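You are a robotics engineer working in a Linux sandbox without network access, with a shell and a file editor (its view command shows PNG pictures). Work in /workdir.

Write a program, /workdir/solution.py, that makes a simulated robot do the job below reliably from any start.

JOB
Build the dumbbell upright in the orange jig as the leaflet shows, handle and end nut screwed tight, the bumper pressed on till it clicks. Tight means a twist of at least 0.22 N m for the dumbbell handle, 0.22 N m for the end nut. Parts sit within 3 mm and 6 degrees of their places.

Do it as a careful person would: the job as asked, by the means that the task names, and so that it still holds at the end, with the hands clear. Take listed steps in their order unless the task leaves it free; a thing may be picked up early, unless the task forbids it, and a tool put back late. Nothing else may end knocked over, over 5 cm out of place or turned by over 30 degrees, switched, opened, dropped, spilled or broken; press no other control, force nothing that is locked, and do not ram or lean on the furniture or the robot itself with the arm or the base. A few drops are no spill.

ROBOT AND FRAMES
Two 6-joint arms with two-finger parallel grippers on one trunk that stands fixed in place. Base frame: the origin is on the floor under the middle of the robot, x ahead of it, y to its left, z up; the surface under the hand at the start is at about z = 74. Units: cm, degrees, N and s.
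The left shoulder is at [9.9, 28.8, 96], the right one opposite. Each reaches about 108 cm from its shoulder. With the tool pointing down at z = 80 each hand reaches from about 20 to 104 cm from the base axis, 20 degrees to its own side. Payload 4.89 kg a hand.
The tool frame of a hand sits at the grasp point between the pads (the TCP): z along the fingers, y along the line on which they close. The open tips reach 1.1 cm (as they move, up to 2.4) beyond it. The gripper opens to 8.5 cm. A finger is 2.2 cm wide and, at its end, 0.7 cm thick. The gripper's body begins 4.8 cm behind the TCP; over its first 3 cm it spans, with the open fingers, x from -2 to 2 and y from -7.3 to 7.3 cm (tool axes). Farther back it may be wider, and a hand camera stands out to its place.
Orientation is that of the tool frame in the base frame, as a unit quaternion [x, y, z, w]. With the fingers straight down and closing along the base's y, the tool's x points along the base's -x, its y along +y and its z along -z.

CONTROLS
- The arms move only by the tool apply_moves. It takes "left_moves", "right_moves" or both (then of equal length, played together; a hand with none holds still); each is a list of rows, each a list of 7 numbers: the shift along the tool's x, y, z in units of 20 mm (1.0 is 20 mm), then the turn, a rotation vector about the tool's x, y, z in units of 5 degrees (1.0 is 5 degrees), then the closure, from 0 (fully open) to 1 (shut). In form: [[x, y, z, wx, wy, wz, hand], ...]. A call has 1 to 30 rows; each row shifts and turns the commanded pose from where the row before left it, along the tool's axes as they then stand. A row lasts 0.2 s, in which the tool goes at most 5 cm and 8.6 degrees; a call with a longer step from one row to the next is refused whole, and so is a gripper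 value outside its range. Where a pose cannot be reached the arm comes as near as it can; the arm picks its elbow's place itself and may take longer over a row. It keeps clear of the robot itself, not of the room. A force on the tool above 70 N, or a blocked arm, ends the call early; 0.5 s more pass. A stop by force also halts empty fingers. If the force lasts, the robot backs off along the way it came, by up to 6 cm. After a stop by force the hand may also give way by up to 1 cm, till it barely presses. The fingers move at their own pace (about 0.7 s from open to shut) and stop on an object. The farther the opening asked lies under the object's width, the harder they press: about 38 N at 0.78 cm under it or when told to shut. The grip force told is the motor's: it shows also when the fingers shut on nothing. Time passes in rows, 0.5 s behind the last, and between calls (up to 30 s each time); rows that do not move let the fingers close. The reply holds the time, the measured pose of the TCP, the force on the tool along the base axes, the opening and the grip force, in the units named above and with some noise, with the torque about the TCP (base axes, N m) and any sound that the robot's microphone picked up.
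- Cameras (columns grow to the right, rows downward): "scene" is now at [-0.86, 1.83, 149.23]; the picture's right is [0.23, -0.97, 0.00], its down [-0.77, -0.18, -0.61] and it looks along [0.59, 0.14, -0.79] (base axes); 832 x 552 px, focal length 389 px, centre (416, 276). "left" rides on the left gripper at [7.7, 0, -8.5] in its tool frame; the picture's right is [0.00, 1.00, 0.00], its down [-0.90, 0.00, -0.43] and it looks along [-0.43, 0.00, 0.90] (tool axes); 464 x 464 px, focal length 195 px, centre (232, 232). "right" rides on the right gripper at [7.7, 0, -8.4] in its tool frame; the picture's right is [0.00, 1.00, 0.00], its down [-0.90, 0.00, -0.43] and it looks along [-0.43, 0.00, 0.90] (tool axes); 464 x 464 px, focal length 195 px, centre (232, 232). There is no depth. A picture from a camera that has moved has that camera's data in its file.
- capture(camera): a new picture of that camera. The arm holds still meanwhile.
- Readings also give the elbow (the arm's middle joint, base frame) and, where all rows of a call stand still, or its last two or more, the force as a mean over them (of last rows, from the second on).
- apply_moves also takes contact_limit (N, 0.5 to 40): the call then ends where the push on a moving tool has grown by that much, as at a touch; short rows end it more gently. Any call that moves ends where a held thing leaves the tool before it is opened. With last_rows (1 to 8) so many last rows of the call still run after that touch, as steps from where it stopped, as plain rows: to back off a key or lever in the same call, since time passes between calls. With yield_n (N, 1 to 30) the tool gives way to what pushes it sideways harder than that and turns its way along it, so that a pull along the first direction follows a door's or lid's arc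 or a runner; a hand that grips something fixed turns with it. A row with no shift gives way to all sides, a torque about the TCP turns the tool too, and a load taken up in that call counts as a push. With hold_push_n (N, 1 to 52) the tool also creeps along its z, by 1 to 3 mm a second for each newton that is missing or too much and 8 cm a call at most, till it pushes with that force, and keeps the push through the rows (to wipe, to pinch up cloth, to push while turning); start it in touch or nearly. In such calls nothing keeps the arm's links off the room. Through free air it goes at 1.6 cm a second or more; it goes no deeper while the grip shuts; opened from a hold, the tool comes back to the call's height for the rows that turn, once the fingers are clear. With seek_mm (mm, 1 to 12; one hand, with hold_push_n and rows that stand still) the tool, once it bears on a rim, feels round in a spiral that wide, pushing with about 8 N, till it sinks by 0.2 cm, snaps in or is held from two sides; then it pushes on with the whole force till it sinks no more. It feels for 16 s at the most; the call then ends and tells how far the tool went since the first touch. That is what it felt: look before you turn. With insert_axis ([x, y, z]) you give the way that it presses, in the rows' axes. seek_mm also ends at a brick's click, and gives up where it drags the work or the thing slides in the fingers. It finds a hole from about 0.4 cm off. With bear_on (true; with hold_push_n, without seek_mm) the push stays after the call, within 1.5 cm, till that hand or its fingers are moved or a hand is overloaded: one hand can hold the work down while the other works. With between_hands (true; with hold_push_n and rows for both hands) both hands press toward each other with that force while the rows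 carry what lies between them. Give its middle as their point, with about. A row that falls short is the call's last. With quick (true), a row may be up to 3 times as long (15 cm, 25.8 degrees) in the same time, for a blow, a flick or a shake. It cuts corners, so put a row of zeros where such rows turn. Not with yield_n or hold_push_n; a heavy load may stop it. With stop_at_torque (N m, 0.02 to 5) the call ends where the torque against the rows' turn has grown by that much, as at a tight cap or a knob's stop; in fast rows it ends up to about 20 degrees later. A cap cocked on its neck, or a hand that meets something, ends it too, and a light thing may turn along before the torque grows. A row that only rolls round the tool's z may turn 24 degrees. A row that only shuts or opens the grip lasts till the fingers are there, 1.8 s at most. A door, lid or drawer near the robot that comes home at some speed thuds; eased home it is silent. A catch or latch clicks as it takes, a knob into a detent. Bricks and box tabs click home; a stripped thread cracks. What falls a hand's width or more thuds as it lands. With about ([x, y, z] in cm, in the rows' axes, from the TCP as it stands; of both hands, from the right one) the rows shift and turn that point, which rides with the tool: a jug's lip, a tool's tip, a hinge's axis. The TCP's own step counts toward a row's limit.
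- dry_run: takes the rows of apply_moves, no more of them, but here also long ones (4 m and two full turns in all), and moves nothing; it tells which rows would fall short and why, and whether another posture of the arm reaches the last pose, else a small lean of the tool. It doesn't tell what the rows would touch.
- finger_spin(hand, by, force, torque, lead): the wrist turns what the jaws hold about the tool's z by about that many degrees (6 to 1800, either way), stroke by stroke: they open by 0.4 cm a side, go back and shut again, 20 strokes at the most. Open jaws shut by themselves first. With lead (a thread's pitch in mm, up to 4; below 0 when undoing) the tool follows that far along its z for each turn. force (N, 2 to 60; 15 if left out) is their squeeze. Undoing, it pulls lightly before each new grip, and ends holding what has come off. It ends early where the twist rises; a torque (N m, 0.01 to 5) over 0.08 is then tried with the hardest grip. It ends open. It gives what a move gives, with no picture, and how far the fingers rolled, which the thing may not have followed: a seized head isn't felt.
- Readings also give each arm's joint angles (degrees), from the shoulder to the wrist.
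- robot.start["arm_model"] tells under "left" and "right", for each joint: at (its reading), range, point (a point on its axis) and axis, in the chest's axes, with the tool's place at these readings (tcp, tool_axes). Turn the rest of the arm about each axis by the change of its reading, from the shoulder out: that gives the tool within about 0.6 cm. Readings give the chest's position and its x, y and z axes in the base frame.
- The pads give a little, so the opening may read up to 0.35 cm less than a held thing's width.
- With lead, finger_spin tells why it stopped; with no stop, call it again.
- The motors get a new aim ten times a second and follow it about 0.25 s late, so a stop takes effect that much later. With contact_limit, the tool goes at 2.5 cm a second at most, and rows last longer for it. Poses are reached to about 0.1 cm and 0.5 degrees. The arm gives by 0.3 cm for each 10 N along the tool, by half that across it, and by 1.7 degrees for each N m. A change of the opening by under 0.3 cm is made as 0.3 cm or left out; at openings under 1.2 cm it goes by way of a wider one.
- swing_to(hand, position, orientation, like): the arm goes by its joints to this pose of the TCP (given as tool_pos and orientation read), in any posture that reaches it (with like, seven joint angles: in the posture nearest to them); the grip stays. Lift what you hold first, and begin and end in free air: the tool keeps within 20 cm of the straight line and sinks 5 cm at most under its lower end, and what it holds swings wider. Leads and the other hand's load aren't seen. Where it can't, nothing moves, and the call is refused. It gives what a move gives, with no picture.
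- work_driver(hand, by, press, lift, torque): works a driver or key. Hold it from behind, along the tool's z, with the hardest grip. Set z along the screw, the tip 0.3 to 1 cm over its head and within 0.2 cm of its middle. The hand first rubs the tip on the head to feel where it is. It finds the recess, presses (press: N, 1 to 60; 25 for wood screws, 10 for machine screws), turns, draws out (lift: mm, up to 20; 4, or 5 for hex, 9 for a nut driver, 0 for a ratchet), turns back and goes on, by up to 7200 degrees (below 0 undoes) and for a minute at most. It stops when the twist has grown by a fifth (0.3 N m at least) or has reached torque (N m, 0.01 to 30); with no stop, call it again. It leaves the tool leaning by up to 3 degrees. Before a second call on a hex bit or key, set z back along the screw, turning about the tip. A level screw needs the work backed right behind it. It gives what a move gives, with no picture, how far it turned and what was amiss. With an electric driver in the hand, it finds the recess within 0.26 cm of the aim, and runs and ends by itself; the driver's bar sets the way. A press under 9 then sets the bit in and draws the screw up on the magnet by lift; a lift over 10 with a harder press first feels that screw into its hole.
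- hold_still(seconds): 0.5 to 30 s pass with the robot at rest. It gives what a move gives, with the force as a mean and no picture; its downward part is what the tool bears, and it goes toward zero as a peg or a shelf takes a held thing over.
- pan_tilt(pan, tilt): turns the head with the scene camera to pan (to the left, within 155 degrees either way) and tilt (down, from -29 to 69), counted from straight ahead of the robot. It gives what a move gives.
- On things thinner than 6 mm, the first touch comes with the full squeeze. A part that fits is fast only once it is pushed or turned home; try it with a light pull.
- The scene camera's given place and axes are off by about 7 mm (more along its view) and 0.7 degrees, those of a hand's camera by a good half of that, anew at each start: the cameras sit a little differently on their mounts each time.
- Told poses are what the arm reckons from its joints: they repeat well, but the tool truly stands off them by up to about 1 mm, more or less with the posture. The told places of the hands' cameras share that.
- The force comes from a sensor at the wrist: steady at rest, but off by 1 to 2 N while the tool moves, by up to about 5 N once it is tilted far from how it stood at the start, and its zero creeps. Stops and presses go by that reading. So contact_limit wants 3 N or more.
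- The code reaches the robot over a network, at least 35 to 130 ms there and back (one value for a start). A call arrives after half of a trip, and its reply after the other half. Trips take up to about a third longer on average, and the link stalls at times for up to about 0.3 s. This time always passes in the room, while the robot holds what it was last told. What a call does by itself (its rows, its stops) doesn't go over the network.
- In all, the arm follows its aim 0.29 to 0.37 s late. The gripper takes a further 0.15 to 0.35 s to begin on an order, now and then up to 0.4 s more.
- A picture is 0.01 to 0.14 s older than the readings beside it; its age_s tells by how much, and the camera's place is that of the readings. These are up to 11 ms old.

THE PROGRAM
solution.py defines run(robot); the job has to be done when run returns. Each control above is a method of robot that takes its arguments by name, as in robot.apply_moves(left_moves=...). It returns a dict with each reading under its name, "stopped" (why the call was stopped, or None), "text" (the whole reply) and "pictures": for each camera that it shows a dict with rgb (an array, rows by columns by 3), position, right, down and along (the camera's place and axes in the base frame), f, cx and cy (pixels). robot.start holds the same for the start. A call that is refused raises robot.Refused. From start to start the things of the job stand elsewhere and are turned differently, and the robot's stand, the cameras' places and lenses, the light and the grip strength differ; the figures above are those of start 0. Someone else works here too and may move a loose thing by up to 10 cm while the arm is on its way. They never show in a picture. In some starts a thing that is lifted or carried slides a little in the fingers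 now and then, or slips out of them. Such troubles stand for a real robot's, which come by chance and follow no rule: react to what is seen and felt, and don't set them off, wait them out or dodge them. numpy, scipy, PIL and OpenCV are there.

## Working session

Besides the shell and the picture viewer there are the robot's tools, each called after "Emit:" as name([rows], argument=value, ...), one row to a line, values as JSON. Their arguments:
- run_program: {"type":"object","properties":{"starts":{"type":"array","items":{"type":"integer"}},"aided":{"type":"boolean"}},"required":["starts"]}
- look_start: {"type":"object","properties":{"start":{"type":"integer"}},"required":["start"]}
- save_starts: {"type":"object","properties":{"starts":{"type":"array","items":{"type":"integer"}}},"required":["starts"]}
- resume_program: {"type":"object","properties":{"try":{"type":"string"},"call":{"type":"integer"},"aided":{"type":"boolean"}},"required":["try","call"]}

Start 0 reads:
clock: 0.0
left_tool_pos: [50.91, 41.19, 99.48]
left_orientation: [0.0, 1.0, 0.0, 0.0]
left_force: [0.0, 0.0, 0.0]
left_ft_torque: [0.0, 0.0, 0.0]
left_opening: 8.52
left_finger_force: 0.1
left_joint angles: [-16.3, -4.7, 0.0, 116.7, 112.0, 90.0, -16.4]
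left_elbow: [2.81, 40.29, 138.41]
right_tool_pos: [55.37, -8.82, 105.25]
right_orientation: [0.0, 1.0, 0.0, 0.0]
right_force: [0.0, 0.0, 0.0]
right_ft_torque: [0.0, 0.0, 0.0]
right_opening: 8.52
right_finger_force: 0.1
right_joint angles: [20.9, 13.0, 0.0, 88.7, 101.8, 90.0, 20.9]
right_elbow: [14.68, -37.9, 137.39]
chest position: [0.01, 0.01, 95.98]
chest axes: [[1.0, 0.0, 0.0], [0.0, 1.0, 0.0], [0.0, 0.0, 1.0]]
head pan, tilt: [13.2, 52.5]
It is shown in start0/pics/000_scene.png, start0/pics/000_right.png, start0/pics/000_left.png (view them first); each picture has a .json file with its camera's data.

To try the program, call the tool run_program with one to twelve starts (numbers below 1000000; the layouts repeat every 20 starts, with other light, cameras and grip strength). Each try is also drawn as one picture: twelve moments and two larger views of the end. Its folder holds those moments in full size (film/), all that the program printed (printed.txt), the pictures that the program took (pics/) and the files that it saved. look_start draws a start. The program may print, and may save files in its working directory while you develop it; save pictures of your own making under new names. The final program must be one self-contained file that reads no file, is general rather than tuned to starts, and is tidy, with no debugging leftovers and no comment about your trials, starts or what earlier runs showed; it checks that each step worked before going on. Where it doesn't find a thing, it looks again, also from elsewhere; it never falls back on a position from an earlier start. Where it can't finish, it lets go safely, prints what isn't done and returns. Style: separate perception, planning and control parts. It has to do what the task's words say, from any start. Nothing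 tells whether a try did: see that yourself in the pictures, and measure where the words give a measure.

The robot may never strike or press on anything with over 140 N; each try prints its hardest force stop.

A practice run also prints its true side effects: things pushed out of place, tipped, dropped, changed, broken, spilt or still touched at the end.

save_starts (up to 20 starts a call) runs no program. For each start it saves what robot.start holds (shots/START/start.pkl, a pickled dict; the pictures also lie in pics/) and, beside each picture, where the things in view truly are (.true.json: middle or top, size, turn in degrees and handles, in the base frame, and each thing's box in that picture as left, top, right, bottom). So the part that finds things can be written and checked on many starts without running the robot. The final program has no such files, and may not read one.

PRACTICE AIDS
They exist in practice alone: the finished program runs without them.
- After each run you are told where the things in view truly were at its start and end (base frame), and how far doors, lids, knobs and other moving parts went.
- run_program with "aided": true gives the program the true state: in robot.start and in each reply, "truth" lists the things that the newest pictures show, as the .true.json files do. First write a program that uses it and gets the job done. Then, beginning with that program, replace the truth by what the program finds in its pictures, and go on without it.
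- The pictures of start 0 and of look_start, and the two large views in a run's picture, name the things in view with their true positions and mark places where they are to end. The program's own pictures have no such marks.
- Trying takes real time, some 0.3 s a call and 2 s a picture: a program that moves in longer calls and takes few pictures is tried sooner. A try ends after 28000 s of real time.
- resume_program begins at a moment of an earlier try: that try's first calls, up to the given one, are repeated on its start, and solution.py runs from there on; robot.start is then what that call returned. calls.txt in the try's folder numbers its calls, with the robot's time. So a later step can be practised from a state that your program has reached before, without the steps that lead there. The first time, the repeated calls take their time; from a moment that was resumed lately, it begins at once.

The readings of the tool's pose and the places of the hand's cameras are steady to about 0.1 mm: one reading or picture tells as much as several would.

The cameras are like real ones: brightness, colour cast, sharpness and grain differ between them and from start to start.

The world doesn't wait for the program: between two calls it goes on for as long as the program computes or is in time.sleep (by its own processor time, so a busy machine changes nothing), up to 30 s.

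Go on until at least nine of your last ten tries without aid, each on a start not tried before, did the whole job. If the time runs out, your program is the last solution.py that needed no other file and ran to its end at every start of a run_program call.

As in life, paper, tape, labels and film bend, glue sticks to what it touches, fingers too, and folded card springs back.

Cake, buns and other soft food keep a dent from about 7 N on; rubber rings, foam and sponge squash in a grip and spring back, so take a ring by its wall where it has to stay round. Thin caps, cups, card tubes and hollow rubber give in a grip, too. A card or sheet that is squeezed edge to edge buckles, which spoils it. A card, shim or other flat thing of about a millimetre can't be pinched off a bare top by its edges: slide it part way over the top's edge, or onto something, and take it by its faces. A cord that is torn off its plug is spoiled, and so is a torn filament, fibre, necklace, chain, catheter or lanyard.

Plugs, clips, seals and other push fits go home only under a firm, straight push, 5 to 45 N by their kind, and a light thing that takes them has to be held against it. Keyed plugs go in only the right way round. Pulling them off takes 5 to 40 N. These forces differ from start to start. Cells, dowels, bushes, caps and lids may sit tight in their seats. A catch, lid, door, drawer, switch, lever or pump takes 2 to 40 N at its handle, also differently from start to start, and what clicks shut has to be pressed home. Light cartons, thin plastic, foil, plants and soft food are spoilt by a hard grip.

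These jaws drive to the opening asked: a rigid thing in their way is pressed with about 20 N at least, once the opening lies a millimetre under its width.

```bash
cd /workdir; ls -laR . | head -50; cat start0/pics/*.json; nproc; python -V
```

```text
.:
total 16
drwxr-xr-x  4 agent agent 4096 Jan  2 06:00 .
drwxr-xr-x 22 root  root  4096 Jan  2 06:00 ..
drwxr-xr-x  2 agent agent 4096 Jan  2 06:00 pics
drwxr-xr-x  3 agent agent 4096 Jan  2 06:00 start0

./pics:
total 8
drwxr-xr-x 2 agent agent 4096 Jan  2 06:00 .
drwxr-xr-x 4 agent agent 4096 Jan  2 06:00 ..

./start0:
total 12
drwxr-xr-x 3 agent agent 4096 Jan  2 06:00 .
drwxr-xr-x 4 agent agent 4096 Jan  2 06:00 ..
drwxr-xr-x 2 agent agent 4096 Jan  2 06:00 pics

./start0/pics:
total 1244
drwxr-xr-x 2 agent agent   4096 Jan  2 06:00 .
drwxr-xr-x 3 agent agent   4096 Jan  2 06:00 ..
-rw-r--r-- 1 agent agent    192 Jan  1  1970 000_left.json
-rw-r--r-- 1 agent agent 274251 Jan  1  1970 000_left.png
-rw-r--r-- 1 agent agent    189 Jan  1  1970 000_right.json
-rw-r--r-- 1 agent agent 269418 Jan  1  1970 000_right.png
-rw-r--r-- 1 agent agent    195 Jan  1  1970 000_scene.json
-rw-r--r-- 1 agent agent 705026 Jan  1  1970 000_scene.png
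{"position": [43.19, 41.17, 107.9], "right": [0.0001, 1.0, 0.0004], "down": [0.9029, -0.0003, 0.4299], "along": [0.4299, 0.0004, -0.9029], "f": 195.2, "cx": 232.0, "cy": 232.0, "age_s": 0.043}{"position": [47.7, -8.74, 113.75], "right": [-0.001, 1.0, -0.0], "down": [0.9027, 0.0009, 0.4303], "along": [0.4303, 0.0004, -0.9027], "f": 195.2, "cx": 232.0, "cy": 232.0, "age_s": 0.021}{"position": [-0.86, 1.83, 149.23], "right": [0.2292, -0.9734, 0.0], "down": [-0.7725, -0.1819, -0.6084], "along": [0.5922, 0.1394, -0.7936], "f": 388.8, "cx": 416.0, "cy": 276.0, "age_s": 0.044}2
Python 3.13.15
```

View /workdir/start0/pics/000_scene.png

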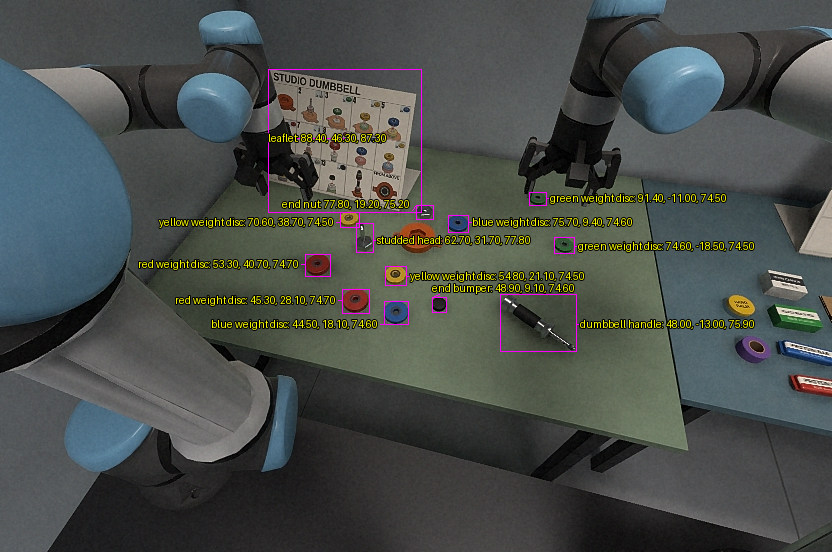

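View /workdir/start0/pics/000_right.png

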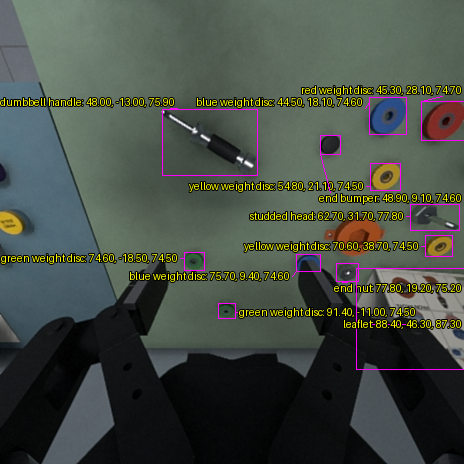

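View /workdir/start0/pics/000_left.png

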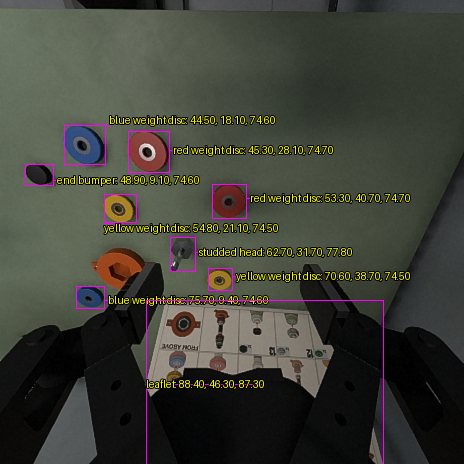

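Emit:
save_starts(starts=[0,1,2,3,4,5,6,7,8,9,10,11,12,13,14,15,16,17,18,19])

```text
shots/0: start.pkl, pics/000_scene.true.json, pics/000_right.true.json, pics/000_left.true.json
shots/1: start.pkl, pics/000_scene.true.json, pics/000_right.true.json, pics/000_left.true.json
shots/2: start.pkl, pics/000_scene.true.json, pics/000_right.true.json, pics/000_left.true.json
shots/3: start.pkl, pics/000_scene.true.json, pics/000_right.true.json, pics/000_left.true.json
shots/4: start.pkl, pics/000_scene.true.json, pics/000_right.true.json, pics/000_left.true.json
shots/5: start.pkl, pics/000_scene.true.json, pics/000_right.true.json, pics/000_left.true.json
shots/6: start.pkl, pics/000_scene.true.json, pics/000_right.true.json, pics/000_left.true.json
shots/7: start.pkl, pics/000_scene.true.json, pics/000_right.true.json, pics/000_left.true.json
shots/8: start.pkl, pics/000_scene.true.json, pics/000_right.true.json, pics/000_left.true.json
shots/9: start.pkl, pics/000_scene.true.json, pics/000_right.true.json, pics/000_left.true.json
shots/10: start.pkl, pics/000_scene.true.json, pics/000_right.true.json, pics/000_left.true.json
shots/11: start.pkl, pics/000_scene.true.json, pics/000_right.true.json, pics/000_left.true.json
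shots/12: start.pkl, pics/000_scene.true.json, pics/000_right.true.json, pics/000_left.true.json
shots/13: start.pkl, pics/000_scene.true.json, pics/000_right.true.json, pics/000_left.true.json
shots/14: start.pkl, pics/000_scene.true.json, pics/000_right.true.json, pics/000_left.true.json
shots/15: start.pkl, pics/000_scene.true.json, pics/000_right.true.json, pics/000_left.true.json
shots/16: start.pkl, pics/000_scene.true.json, pics/000_right.true.json, pics/000_left.true.json
shots/17: start.pkl, pics/000_scene.true.json, pics/000_right.true.json, pics/000_left.true.json
shots/18: start.pkl, pics/000_scene.true.json, pics/000_right.true.json, pics/000_left.true.json
shots/19: start.pkl, pics/000_scene.true.json, pics/000_right.true.json, pics/000_left.true.json
```

Emit:
look_start(start=1)

```text
clock: 0.0
left_tool_pos: [55.67, 27.7, 99.32]
left_orientation: [0.0, 1.0, 0.0, 0.0]
left_force: [0.0, 0.0, 0.0]
left_ft_torque: [0.0, 0.0, 0.0]
left_opening: 8.51
left_finger_force: 0.1
left_joint angles: [1.0, 4.9, 0.0, 107.4, 112.3, 90.0, 1.0]
left_elbow: [9.58, 41.21, 138.29]
right_tool_pos: [53.81, -15.63, 105.39]
right_orientation: [-0.001, 1.0, 0.0, 0.0]
right_force: [0.0, 0.0, 0.0]
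right_ft_torque: [0.0, 0.0, 0.0]
right_opening: 8.51
right_finger_force: 0.0
right_joint angles: [14.7, 6.3, 0.0, 96.4, 102.8, 90.0, 14.6]
right_elbow: [10.41, -40.11, 138.2]
chest position: [-0.01, -0.0, 96.02]
chest axes: [[1.0, 0.0, 0.0], [0.0, 1.0, 0.0], [0.0, 0.0, 1.0]]
head pan, tilt: [10.1, 52.0]
pictures: runs/002_start1/pics/000_scene.png, runs/002_start1/pics/000_right.png, runs/002_start1/pics/000_left.png
```

```bash
cd /workdir; cat shots/0/pics/000_scene.true.json; echo; ls shots/0/pics runs/*; python -c "
import pickle
d=pickle.load(open('shots/0/start.pkl','rb'))
for k,v in d.items():
    if k!='pictures': print(k,':',v)
print({k:list(v) for k,v in d['pictures'].items()})
"
```

```text
{"time_s": 0.0, "things": [{"name": "studded head", "centre": [62.7, 31.7, 77.8], "size": [4.0, 4.6, 7.6], "yaw": 178.0, "tilt": 0, "foot_top_z": [74.0, 81.6], "box": [356, 223, 373, 252]}, {"name": "green weight disc", "centre": [91.4, -11.0, 74.5], "size": [4.7, 4.7, 1.0], "yaw": 171.0, "tilt": 0, "foot_top_z": [74.0, 75.0], "box": [529, 192, 546, 205]}, {"name": "yellow weight disc", "centre": [70.6, 38.7, 74.5], "size": [5.1, 5.1, 1.1], "yaw": 90.0, "tilt": 0, "foot_top_z": [74.0, 75.1], "box": [340, 212, 359, 227]}, {"name": "blue weight disc", "centre": [44.5, 18.1, 74.6], "size": [5.5, 5.5, 1.2], "yaw": 34.0, "tilt": 0, "foot_top_z": [74.0, 75.2], "box": [384, 301, 408, 324]}, {"name": "red weight disc", "centre": [45.3, 28.1, 74.7], "size": [5.9, 5.9, 1.4], "yaw": -100.0, "tilt": 0, "foot_top_z": [74.0, 75.4], "box": [342, 289, 369, 313]}, {"name": "red weight disc", "centre": [53.3, 40.7, 74.7], "size": [5.9, 5.9, 1.4], "yaw": 162.0, "tilt": 0, "foot_top_z": [74.0, 75.4], "box": [305, 254, 330, 276]}, {"name": "blue weight disc", "centre": [75.7, 9.4, 74.6], "size":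 [5.5, 5.5, 1.2], "yaw": -131.0, "tilt": 0, "foot_top_z": [74.0, 75.2], "box": [448, 215, 468, 232]}, {"name": "yellow weight disc", "centre": [54.8, 21.1, 74.5], "size": [5.1, 5.1, 1.1], "yaw": 140.0, "tilt": 0, "foot_top_z": [74.0, 75.1], "box": [385, 266, 406, 285]}, {"name": "green weight disc", "centre": [74.6, -18.5, 74.5], "size": [4.7, 4.7, 1.0], "yaw": -112.0, "tilt": 0, "foot_top_z": [74.0, 75.0], "box": [554, 237, 574, 253]}, {"name": "dumbbell handle", "centre": [48.0, -13.0, 75.9], "size": [3.9, 3.9, 17.5], "yaw": -124.0, "tilt": 90, "foot_top_z": [74.0, 77.9], "box": [500, 294, 576, 351]}, {"name": "end nut", "centre": [77.8, 19.2, 75.2], "size": [4.0, 4.6, 2.4], "yaw": 140.0, "tilt": 0, "foot_top_z": [74.0, 76.4], "box": [416, 205, 433, 219]}, {"name": "end bumper", "centre": [48.9, 9.1, 74.6], "size": [3.3, 3.3, 1.2], "yaw": 69.0, "tilt": 0, "foot_top_z": [74.0, 75.2], "box": [432, 297, 446, 312]}, {"name": "leaflet", "centre": [88.4, 46.3, 87.3], "size": [42.0, 19.3, 26.5], "yaw": -95.0, "tilt": 0, "foot_top_z": [74.0, 100.5], "box": [268, 69, 421, 212]}]}
runs/002_start1:
pics

shots/0/pics:
000_left.json
000_left.png
000_left.true.json
000_right.json
000_right.png
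000_right.true.json
000_scene.json
000_scene.png
000_scene.true.json
stopped : None
text : clock: 0.0
left_tool_pos: [50.91, 41.19, 99.48]
left_orientation: [0.0, 1.0, 0.0, 0.0]
left_force: [0.0, 0.0, 0.0]
left_ft_torque: [0.0, 0.0, 0.0]
left_opening: 8.52
left_finger_force: 0.1
left_joint angles: [-16.3, -4.7, 0.0, 116.7, 112.0, 90.0, -16.4]
left_elbow: [2.81, 40.29, 138.41]
right_tool_pos: [55.37, -8.82, 105.25]
right_orientation: [0.0, 1.0, 0.0, 0.0]
right_force: [0.0, 0.0, 0.0]
right_ft_torque: [0.0, 0.0, 0.0]
right_opening: 8.52
right_finger_force: 0.1
right_joint angles: [20.9, 13.0, 0.0, 88.7, 101.8, 90.0, 20.9]
right_elbow: [14.68, -37.9, 137.39]
chest position: [0.01, 0.01, 95.98]
chest axes: [[1.0, 0.0, 0.0], [0.0, 1.0, 0.0], [0.0, 0.0, 1.0]]
head pan, tilt: [13.2, 52.5]
clock : 0.0
left_tool_pos : [50.91, 41.19, 99.48]
left_orientation : [0.0, 1.0, 0.0, 0.0]
left_force : [0.0, 0.0, 0.0]
left_ft_torque : [0.0, 0.0, 0.0]
left_opening : 8.52
left_finger_force : 0.1
left_joint angles : [-16.3, -4.7, 0.0, 116.7, 112.0, 90.0, -16.4]
left_elbow : [2.81, 40.29, 138.41]
right_tool_pos : [55.37, -8.82, 105.25]
right_orientation : [0.0, 1.0, 0.0, 0.0]
right_force : [0.0, 0.0, 0.0]
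right_ft_torque : [0.0, 0.0, 0.0]
right_opening : 8.52
right_finger_force : 0.1
right_joint angles : [20.9, 13.0, 0.0, 88.7, 101.8, 90.0, 20.9]
right_elbow : [14.68, -37.9, 137.39]
chest position : [0.01, 0.01, 95.98]
chest axes : [[1.0, 0.0, 0.0], [0.0, 1.0, 0.0], [0.0, 0.0, 1.0]]
head pan, tilt : [13.2, 52.5]
arm_model : {'left': {'at': [-16.34, -4.72, 0.0, 116.7, 112.01, 89.99, -16.36], 'range': [[-170.0, 170.0], [-95.0, 112.0], [0.0, 0.0], [2.0, 164.0], [-66.0, 273.0], [-170.0, 170.0], [-175.0, 175.0]], 'point': [[6.0, 42.0, 0.0], [9.88, 28.76, 0.0], [9.88, 28.76, 0.0], [2.84, 40.34, 42.36], [37.72, 50.57, 27.68], [41.3, 38.38, 27.68], [50.9, 41.19, 17.69]], 'axis': [[0.0, 0.0, -1.0], [-0.2813, 0.9596, 0.0], [0.0, 0.0, 0.0], [-0.2813, 0.9596, 0.0], [0.2813, -0.9596, 0.0], [0.9596, 0.2813, 0.0004], [-0.0005, 0.0001, 1.0]], 'slides': [False, False, False, False, False, False, False], 'tcp': [50.9, 41.19, 3.48], 'tool_axes': [[-1.0, 0.0005, -0.0005], [0.0005, 1.0, -0.0001], [0.0005, -0.0001, -1.0]]}, 'right': {'at': [20.91, 13.01, 0.0, 88.73, 101.78, 90.02, 20.9], 'range': [[-170.0, 170.0], [-95.0, 112.0], [0.0, 0.0], [2.0, 164.0], [-66.0, 273.0], [-170.0, 170.0], [-175.0, 175.0]], 'point': [[6.0, -42.0, 0.0], [1.07, -29.11, 0.0], [1.07, -29.11, 0.0], [14.69, -37.93, 41.41], [50.54, -24.23, 33.43], [46.01, -12.37, 33.43], [55.36, -8.8, 23.44]], 'axis': [[0.0, 0.0, 1.0], [-0.357, 0.9341, 0.0], [0.0, 0.0, 0.0], [-0.357, 0.9341, 0.0], [0.357, -0.9341, 0.0], [-0.9341, -0.357, -0.0007], [0.0008, 0.0, -1.0]], 'slides': [False, False, False, False, False, False, False], 'tcp': [55.37, -8.8, 9.24], 'tool_axes': [[-1.0, -0.0002, -0.0008], [-0.0002, 1.0, 0.0], [0.0008, 0.0, -1.0]]}}
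{'scene': ['position', 'right', 'down', 'along', 'f', 'cx', 'cy', 'age_s', 'rgb'], 'right': ['position', 'right', 'down', 'along', 'f', 'cx', 'cy', 'age_s', 'rgb'], 'left': ['position', 'right', 'down', 'along', 'f', 'cx', 'cy', 'age_s', 'rgb']}
```

```bash
cd /workdir; python -c "
from PIL import Image
W=Image.new('RGB',(832*2,552*3))
for i in range(6):
    W.paste(Image.open(f'shots/{i+1}/pics/000_scene.png'),((i%2)*832,(i//2)*552))
W.save('pics/m1.png')
"
```

```text
(no output)
```

View /workdir/pics/m1.png

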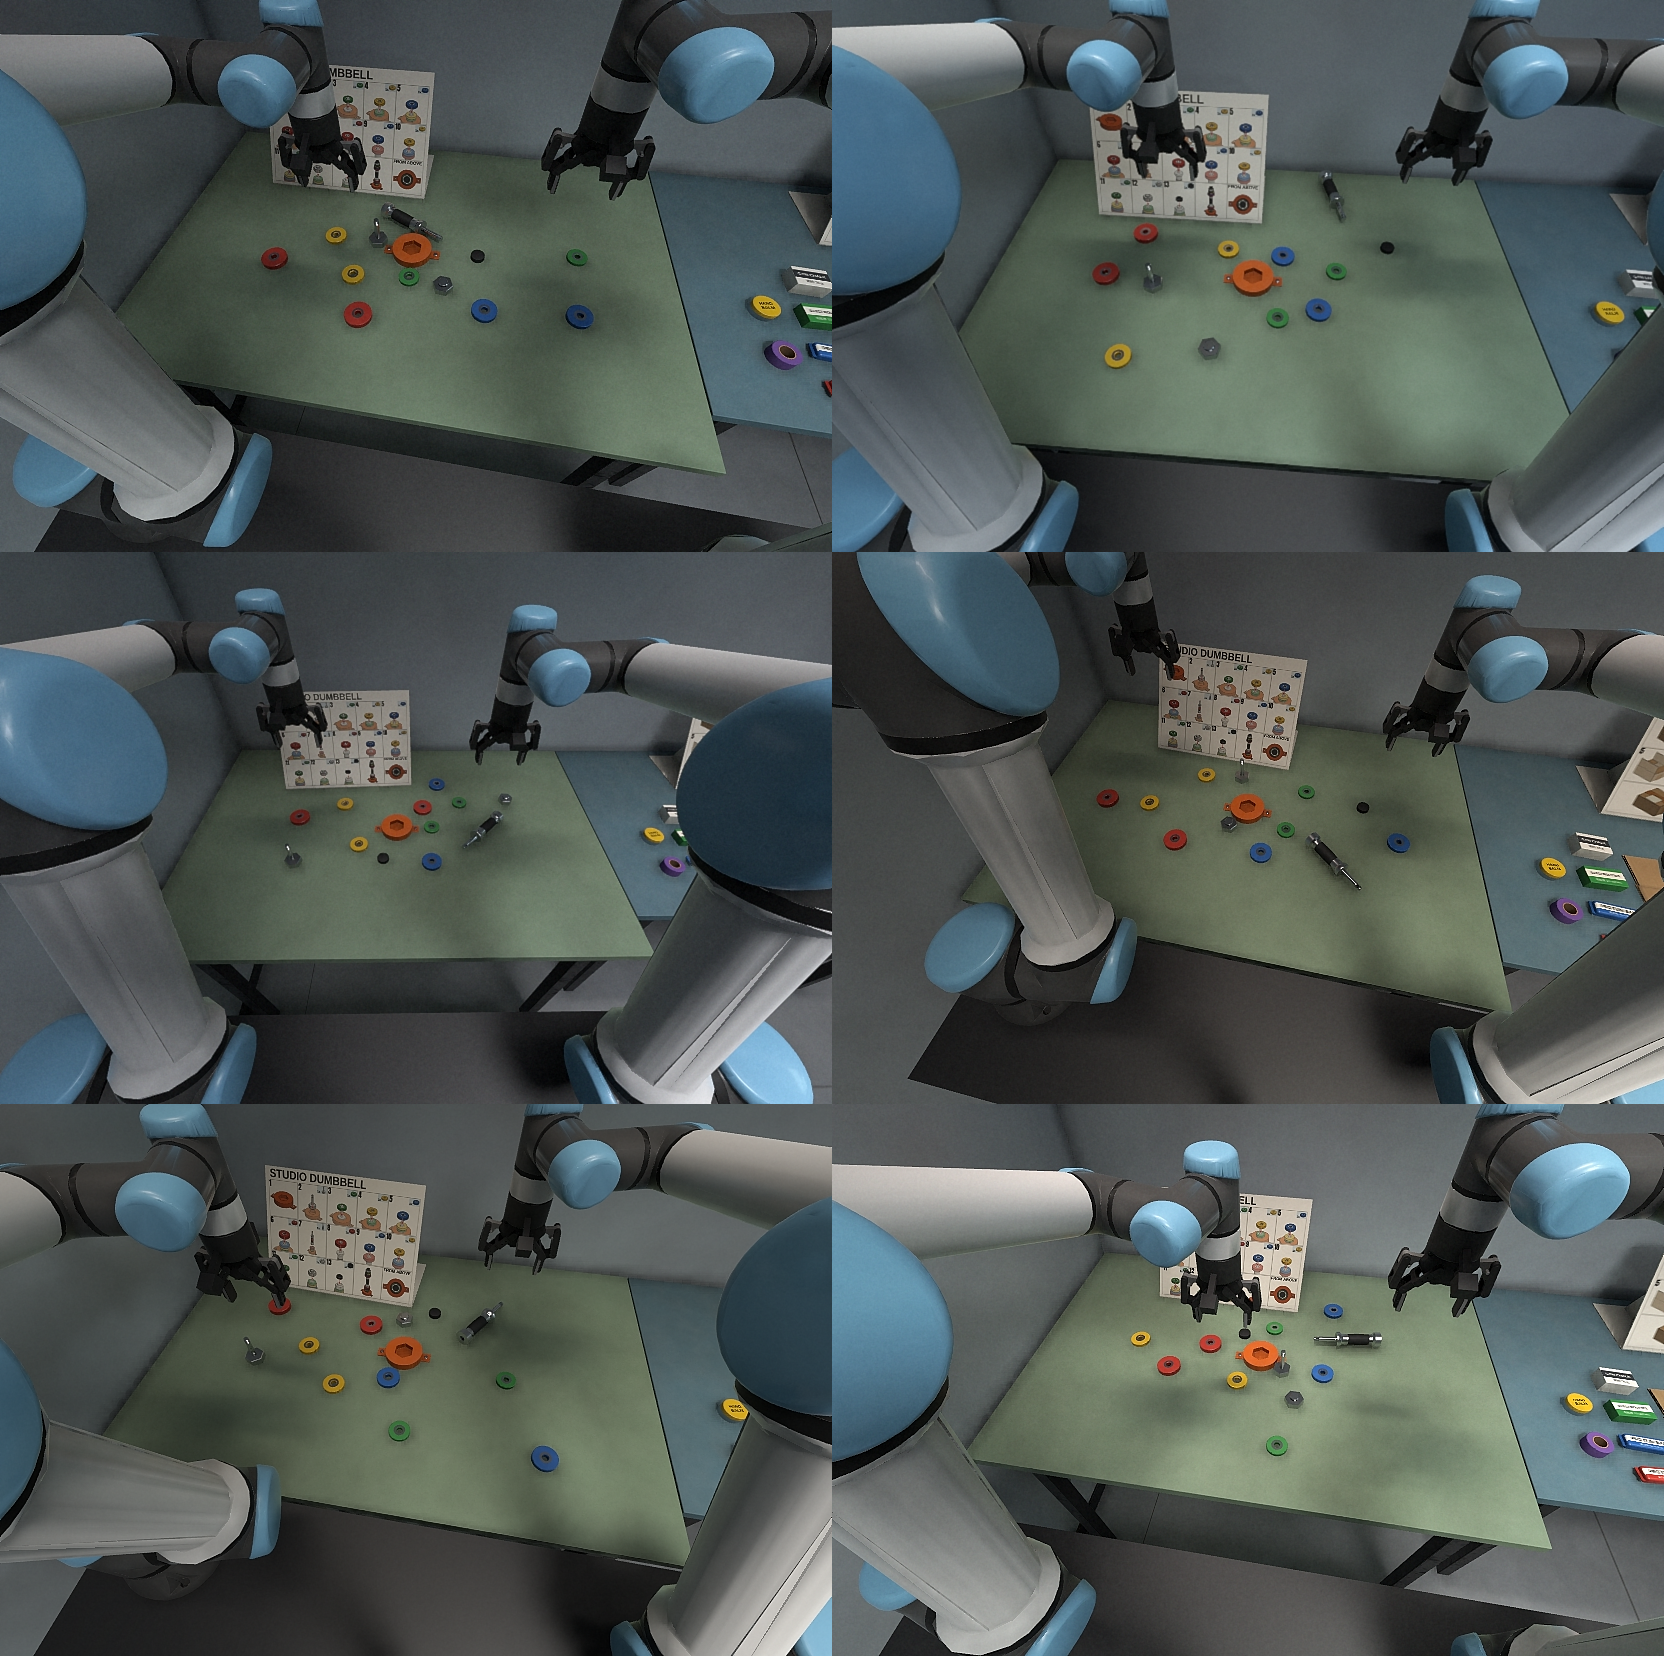

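```bash
cd /workdir; python -c "
import json,pickle
for s in range(20):
    T={}
    for c in ['scene','left','right']:
        for t in json.load(open(f'shots/{s}/pics/000_{c}.true.json'))['things']:
            T[(t['name'],tuple(t['centre']))]=t
    d=pickle.load(open(f'shots/{s}/start.pkl','rb'))
    print(s,len(T),d['left_tool_pos'],d['right_tool_pos'],d['head pan, tilt'],d['pictures']['scene']['f'],d['pictures']['left']['f'],d['pictures']['scene']['position'])
    print('   ',' | '.join(f\"{k[0].split()[0] if 'disc' in k[0] else k[0].split()[-1]} {k[1][0]},{k[1][1]}\"+(f\" z{k[1][2]} y{t['yaw']:.0f} t{t['tilt']} {t['size']}\" if 'disc' not in k[0] else '') for k,t in sorted(T.items())))
"
```

```text
0 13 [50.91, 41.19, 99.48] [55.37, -8.82, 105.25] [13.2, 52.5] 388.8 195.2 [ -0.86   1.83 149.23]
    blue 44.5,18.1 | blue 75.7,9.4 | handle 48.0,-13.0 z75.9 y-124 t90 [3.9, 3.9, 17.5] | bumper 48.9,9.1 z74.6 y69 t0 [3.3, 3.3, 1.2] | nut 77.8,19.2 z75.2 y140 t0 [4.0, 4.6, 2.4] | green 74.6,-18.5 | green 91.4,-11.0 | leaflet 88.4,46.3 z87.3 y-95 t0 [42.0, 19.3, 26.5] | red 45.3,28.1 | red 53.3,40.7 | head 62.7,31.7 z77.8 y178 t0 [4.0, 4.6, 7.6] | yellow 54.8,21.1 | yellow 70.6,38.7
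1 13 [55.67, 27.7, 99.32] [53.81, -15.63, 105.39] [10.1, 52.0] 413.8 195.2 [ -0.71   1.41 149.3 ]
    blue 48.9,-4.2 | blue 50.7,-24.0 | handle 70.6,15.0 z75.9 y-119 t90 [3.9, 3.9, 17.5] | bumper 63.8,-1.6 z74.6 y116 t0 [3.3, 3.3, 1.2] | nut 53.7,5.3 z75.2 y-66 t0 [4.0, 4.6, 2.4] | green 55.2,13.1 | green 67.2,-24.5 | leaflet 90.9,34.9 z87.3 y-90 t0 [42.0, 19.3, 26.5] | red 43.5,21.9 | red 55.3,45.1 | head 64.9,22.5 z77.8 y130 t0 [4.0, 4.6, 7.6] | yellow 53.7,25.8 | yellow 64.7,33.0
2 13 [61.72, 20.31, 100.37] [63.53, -28.18, 100.85] [4.9, 51.3] 419.4 195.2 [ -0.54   0.69 149.41]
    blue 50.5,-10.8 | blue 65.2,-2.8 | handle 86.2,-15.8 z75.9 y-154 t90 [3.9, 3.9, 17.5] | bumper 70.0,-28.0 z74.6 y60 t0 [3.3, 3.3, 1.2] | nut 39.3,11.3 z75.2 y-165 t0 [4.0, 4.6, 2.4] | green 47.8,-2.1 | green 61.6,-15.2 | leaflet 85.7,23.8 z87.3 y-90 t0 [42.0, 19.3, 26.5] | red 56.7,37.4 | red 70.0,31.2 | head 54.5,26.0 z77.8 y159 t0 [4.0, 4.6, 7.6] | yellow 36.4,29.1 | yellow 66.4,10.3
3 13 [68.97, 26.31, 103.88] [62.84, -20.63, 103.39] [-1.8, 47.4] 335.9 195.2 [-1.2000e-01 -2.7000e-01  1.4996e+02]
    blue 55.2,-6.1 | blue 87.9,-9.3 | handle 65.3,-21.2 z75.9 y145 t90 [3.9, 3.9, 17.5] | bumper 56.5,7.3 z74.6 y9 t0 [3.3, 3.3, 1.2] | nut 80.1,-31.3 z75.2 y-2 t0 [4.0, 4.6, 2.4] | green 68.3,-6.7 | green 79.0,-16.1 | leaflet 96.5,20.8 z87.3 y-87 t0 [42.0, 19.3, 26.5] | red 72.2,33.7 | red 76.5,-4.2 | head 55.6,31.9 z77.8 y-45 t0 [4.0, 4.6, 7.6] | yellow 61.4,14.5 | yellow 78.2,20.6
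4 13 [67.98, 38.44, 105.74] [60.64, -20.92, 100.08] [10.6, 53.4] 347.4 195.2 [ -0.87   1.45 149.12]
    blue 44.7,7.7 | blue 54.6,-26.4 | handle 44.7,-10.3 z75.9 y-128 t90 [3.9, 3.9, 17.5] | bumper 64.8,-17.4 z74.6 y144 t0 [3.3, 3.3, 1.2] | nut 51.5,17.5 z75.2 y-64 t0 [4.0, 4.6, 2.4] | green 53.0,2.5 | green 67.5,-1.5 | leaflet 85.9,25.3 z87.3 y-92 t0 [42.0, 19.3, 26.5] | red 44.1,29.9 | red 53.8,53.0 | head 69.5,17.8 z77.8 y-83 t0 [4.0, 4.6, 7.6] | yellow 54.6,40.9 | yellow 68.2,28.3
5 13 [45.34, 38.45, 100.34] [64.23, -7.65, 99.28] [9.3, 54.6] 381.2 195.2 [ -0.97   1.25 148.95]
    blue 35.2,-20.1 | blue 50.0,16.1 | handle 71.5,-4.7 z75.9 y-32 t90 [3.9, 3.9, 17.5] | bumper 73.2,8.1 z74.6 y-81 t0 [3.3, 3.3, 1.2] | nut 69.1,15.7 z75.2 y-36 t0 [4.0, 4.6, 2.4] | green 36.5,10.8 | green 54.0,-11.5 | leaflet 85.4,35.1 z87.3 y-94 t0 [42.0, 19.3, 26.5] | red 65.9,24.1 | red 68.5,50.3 | head 50.4,49.6 z77.8 y96 t0 [4.0, 4.6, 7.6] | yellow 46.0,28.4 | yellow 56.3,37.8
6 12 [54.0, 14.96, 99.16] [52.33, -20.03, 108.13] [8.6, 50.7] 385.7 195.2 [ -0.54   1.22 149.49]
    blue 64.5,-7.5 | blue 89.1,-9.7 | handle 76.5,-13.3 z75.9 y88 t90 [3.9, 3.9, 17.5] | bumper 75.7,14.3 z74.6 y-144 t0 [3.3, 3.3, 1.2] | nut 54.9,-1.0 z75.2 y-120 t0 [4.0, 4.6, 2.4] | green 42.1,1.6 | green 79.2,6.4 | red 60.9,31.6 | red 70.3,22.8 | head 64.0,2.9 z77.8 y146 t0 [4.0, 4.6, 7.6] | yellow 58.9,13.5 | yellow 69.2,42.1
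7 13 [57.34, 37.05, 104.62] [54.74, -11.98, 108.5] [13.9, 50.8] 340.8 195.2 [ -0.7    1.95 149.47]
    blue 54.9,-5.3 | blue 71.8,-0.6 | handle 55.1,12.0 z75.9 y95 t90 [3.9, 3.9, 17.5] | bumper 79.5,8.7 z74.6 y-98 t0 [3.3, 3.3, 1.2] | nut 87.2,6.3 z75.2 y36 t0 [4.0, 4.6, 2.4] | green 57.4,-20.8 | green 91.8,-5.5 | leaflet 95.7,33.8 z87.3 y-90 t0 [42.0, 19.3, 26.5] | red 64.1,45.1 | red 65.3,30.4 | head 78.7,15.9 z77.8 y-19 t0 [4.0, 4.6, 7.6] | yellow 53.7,31.6 | yellow 74.6,24.0
8 13 [51.75, 41.32, 101.32] [53.96, -15.24, 104.56] [-1.4, 40.8] 354.3 195.2 [  0.47  -0.22 150.99]
    blue 50.1,-3.3 | blue 77.6,12.5 | handle 56.7,-13.6 z75.9 y-130 t90 [3.9, 3.9, 17.5] | bumper 57.7,12.7 z74.6 y156 t0 [3.3, 3.3, 1.2] | nut 59.5,3.3 z75.2 y-27 t0 [4.0, 4.6, 2.4] | green 52.6,-19.1 | green 80.5,2.8 | leaflet 91.3,39.4 z87.3 y-89 t0 [42.0, 19.3, 26.5] | red 63.3,30.2 | red 75.5,23.1 | head 76.3,51.8 z77.8 y-62 t0 [4.0, 4.6, 7.6] | yellow 50.6,40.9 | yellow 71.0,41.2
9 13 [64.27, 7.3, 99.82] [48.72, -42.05, 108.25] [-0.7, 52.6] 369.6 195.2 [-6.6000e-01 -9.0000e-02  1.4922e+02]
    blue 50.8,-18.0 | blue 62.3,-29.0 | handle 54.0,-31.2 z75.9 y9 t90 [3.9, 3.9, 17.5] | bumper 64.5,-19.1 z74.6 y-162 t0 [3.3, 3.3, 1.2] | nut 83.6,-12.6 z75.2 y-140 t0 [4.0, 4.6, 2.4] | green 40.7,-19.3 | green 48.5,-1.4 | leaflet 81.0,20.8 z87.3 y-90 t0 [42.0, 19.3, 26.5] | red 62.7,23.8 | red 64.1,5.3 | head 36.4,3.5 z77.8 y118 t0 [4.0, 4.6, 7.6] | yellow 47.2,9.9 | yellow 50.6,27.9
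10 13 [58.71, 27.33, 105.43] [57.52, -23.28, 102.45] [7.0, 50.1] 323.9 195.2 [ -0.45   0.99 149.57]
    blue 58.6,1.1 | blue 68.1,-15.8 | handle 86.3,-2.5 z75.9 y-59 t90 [3.9, 3.9, 17.5] | bumper 52.1,9.1 z74.6 y144 t0 [3.3, 3.3, 1.2] | nut 48.9,0.8 z75.2 y85 t0 [4.0, 4.6, 2.4] | green 43.6,-6.8 | green 45.6,-26.1 | leaflet 91.3,34.5 z87.3 y-91 t0 [42.0, 19.3, 26.5] | red 42.9,36.0 | red 58.2,43.2 | head 42.1,14.2 z77.8 y-132 t0 [4.0, 4.6, 7.6] | yellow 67.8,44.8 | yellow 73.4,20.0
11 13 [54.34, 13.79, 108.44] [52.92, -26.84, 108.01] [3.4, 54.4] 406.4 195.2 [ -0.86   0.46 148.97]
    blue 41.8,-18.9 | blue 45.8,-3.2 | handle 68.2,-27.8 z75.9 y81 t90 [3.9, 3.9, 17.5] | bumper 45.9,16.0 z74.6 y178 t0 [3.3, 3.3, 1.2] | nut 76.8,-7.1 z75.2 y9 t0 [4.0, 4.6, 2.4] | green 60.2,-13.5 | green 70.7,0.5 | leaflet 85.1,30.8 z87.3 y-87 t0 [42.0, 19.3, 26.5] | red 62.5,40.4 | red 67.7,11.8 | head 55.9,27.6 z77.8 y77 t0 [4.0, 4.6, 7.6] | yellow 33.5,13.9 | yellow 49.1,40.6
12 13 [63.47, 36.86, 98.99] [64.3, -15.56, 101.07] [5.8, 54.8] 357.1 195.2 [ -0.94   0.77 148.92]
    blue 46.4,-6.4 | blue 66.5,4.3 | handle 60.4,-23.0 z75.9 y-100 t90 [3.9, 3.9, 17.5] | bumper 34.5,22.6 z74.6 y145 t0 [3.3, 3.3, 1.2] | nut 73.1,-6.0 z75.2 y142 t0 [4.0, 4.6, 2.4] | green 43.3,23.6 | green 56.4,-2.1 | leaflet 87.2,38.9 z87.3 y-89 t0 [42.0, 19.3, 26.5] | red 39.1,43.6 | red 68.0,49.4 | head 52.4,25.7 z77.8 y-105 t0 [4.0, 4.6, 7.6] | yellow 55.6,36.5 | yellow 65.0,31.4
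13 13 [64.22, 26.53, 101.82] [59.0, -25.78, 103.12] [2.6, 49.6] 340.6 195.2 [ -0.35   0.38 149.64]
    blue 55.9,-9.3 | blue 78.0,-12.0 | handle 81.1,8.8 z75.9 y-19 t90 [3.9, 3.9, 17.5] | bumper 46.1,-1.1 z74.6 y-46 t0 [3.3, 3.3, 1.2] | nut 86.9,1.6 z75.2 y9 t0 [4.0, 4.6, 2.4] | green 61.0,-25.3 | green 63.8,-7.7 | leaflet 89.2,36.2 z87.3 y-89 t0 [42.0, 19.3, 26.5] | red 53.0,32.3 | red 73.7,20.0 | head 61.4,2.3 z77.8 y61 t0 [4.0, 4.6, 7.6] | yellow 51.4,8.8 | yellow 64.1,36.5
14 13 [64.41, 13.64, 104.17] [62.82, -27.79, 103.25] [4.8, 51.1] 427.8 195.2 [ -0.52   0.67 149.43]
    blue 38.5,-16.5 | blue 50.0,3.0 | handle 79.8,-15.7 z75.9 y-141 t90 [3.9, 3.9, 17.5] | bumper 73.1,-2.6 z74.6 y-29 t0 [3.3, 3.3, 1.2] | nut 51.8,20.9 z75.2 y91 t0 [4.0, 4.6, 2.4] | green 40.5,-6.7 | green 65.5,-5.6 | leaflet 85.9,23.0 z87.3 y-91 t0 [42.0, 19.3, 26.5] | red 63.3,43.9 | red 66.4,15.3 | head 52.0,-5.7 z77.8 y-16 t0 [4.0, 4.6, 7.6] | yellow 39.8,36.5 | yellow 60.8,26.0
15 13 [51.12, 31.32, 98.33] [61.45, -22.12, 104.74] [17.1, 51.7] 319.4 195.2 [ -0.92   2.37 149.34]
    blue 62.7,4.9 | blue 64.6,-15.5 | handle 48.9,-3.7 z75.9 y33 t90 [3.9, 3.9, 17.5] | bumper 48.6,22.0 z74.6 y27 t0 [3.3, 3.3, 1.2] | nut 51.9,10.0 z75.2 y-166 t0 [4.0, 4.6, 2.4] | green 72.7,6.3 | green 75.3,-14.1 | leaflet 83.3,36.3 z87.3 y-89 t0 [42.0, 19.3, 26.5] | red 50.1,36.8 | red 62.0,34.8 | head 67.2,18.9 z77.8 y95 t0 [4.0, 4.6, 7.6] | yellow 44.2,60.5 | yellow 65.9,59.4
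16 13 [65.43, 28.66, 98.41] [54.2, -14.27, 105.92] [11.1, 49.4] 413.5 195.2 [ -0.47   1.6  149.67]
    blue 49.6,6.2 | blue 52.4,-14.9 | handle 73.0,7.0 z75.9 y-11 t90 [3.9, 3.9, 17.5] | bumper 68.6,28.4 z74.6 y-119 t0 [3.3, 3.3, 1.2] | nut 77.4,-19.6 z75.2 y-24 t0 [4.0, 4.6, 2.4] | green 53.6,-4.2 | green 79.8,-3.5 | leaflet 89.7,33.2 z87.3 y-89 t0 [42.0, 19.3, 26.5] | red 58.1,27.7 | red 69.3,36.5 | head 75.2,18.7 z77.8 y-167 t0 [4.0, 4.6, 7.6] | yellow 44.3,50.5 | yellow 65.2,46.5
17 12 [54.97, 11.25, 107.0] [65.36, -42.17, 105.25] [-6.2, 48.7] 424.9 195.2 [ -0.29  -0.9  149.77]
    blue 47.1,-11.6 | blue 85.6,-8.4 | handle 72.1,-45.2 z75.9 y-64 t90 [3.9, 3.9, 17.5] | bumper 74.5,6.8 z74.6 y139 t0 [3.3, 3.3, 1.2] | nut 92.9,-18.7 z75.2 y0 t0 [4.0, 4.6, 2.4] | green 65.2,-23.6 | green 84.8,-30.7 | red 63.6,-15.0 | red 71.5,20.4 | head 63.2,27.1 z77.8 y27 t0 [4.0, 4.6, 7.6] | yellow 54.7,11.7 | yellow 55.2,0.5
18 15 [61.08, 20.95, 108.25] [65.19, -47.3, 105.62] [4.2, 52.3] 324.1 195.2 [ -0.64   0.59 149.27]
    tin 63.8,-77.0 z75.1 y-82 t0 [5.2, 5.2, 2.2] | blue 74.5,-10.8 | blue 80.3,-19.2 | handle 66.7,-30.1 z75.9 y108 t90 [3.9, 3.9, 17.5] | bumper 46.9,-33.7 z74.6 y128 t0 [3.3, 3.3, 1.2] | nut 77.0,-34.1 z75.2 y106 t0 [4.0, 4.6, 2.4] | green 54.9,-6.1 | green 63.4,-20.1 | leaflet 96.8,11.7 z87.3 y-88 t0 [42.0, 19.3, 26.5] | red 75.3,23.2 | red 77.8,2.8 | roll 52.8,-77.0 z75.2 y90 t0 [5.2, 5.2, 2.5] | head 57.7,6.1 z77.8 y116 t0 [4.0, 4.6, 7.6] | yellow 55.2,18.4 | yellow 63.8,32.3
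19 13 [64.47, 29.79, 108.39] [69.06, -25.92, 104.64] [10.1, 51.5] 385.4 195.2 [ -0.65   1.42 149.37]
    blue 43.7,6.0 | blue 65.3,-2.0 | handle 66.7,21.7 z75.9 y117 t90 [3.9, 3.9, 17.5] | bumper 41.4,19.0 z74.6 y-169 t0 [3.3, 3.3, 1.2] | nut 48.2,27.1 z75.2 y97 t0 [4.0, 4.6, 2.4] | green 57.7,-30.3 | green 83.5,-2.1 | leaflet 86.6,33.1 z87.3 y-90 t0 [42.0, 19.3, 26.5] | red 53.0,41.0 | red 62.8,45.5 | head 57.7,-11.8 z77.8 y163 t0 [4.0, 4.6, 7.6] | yellow 40.5,32.7 | yellow 69.9,36.2
```

```bash
cd /workdir; python -c "
from PIL import Image
import json
W=Image.new('RGB',(400*5,380*4))
for i in range(20):
    t=[t for t in json.load(open(f'shots/{i}/pics/000_scene.true.json'))['things'] if t['name']=='leaflet'][0]
    W.paste(Image.open(f'shots/{i}/pics/000_scene.png').crop(t['box']).resize((400,380),Image.LANCZOS),((i%5)*400,(i//5)*380))
W.save('pics/m1.png')
"
```

```text
Traceback (most recent call last):
  File "<string>", line 6, in <module>
    t=[t for t in json.load(open(f'shots/{i}/pics/000_scene.true.json'))['things'] if t['name']=='leaflet'][0]
      ~~~~~~~~~~~~~~~~~~~~~~~~~~~~~~~~~~~~~~~~~~~~~~~~~~~~~~~~~~~~~~~~~~~~~~~~~~~~~~~~~~~~~~~~~~~~~~~~~~~~~^^^
IndexError: list index out of range
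```

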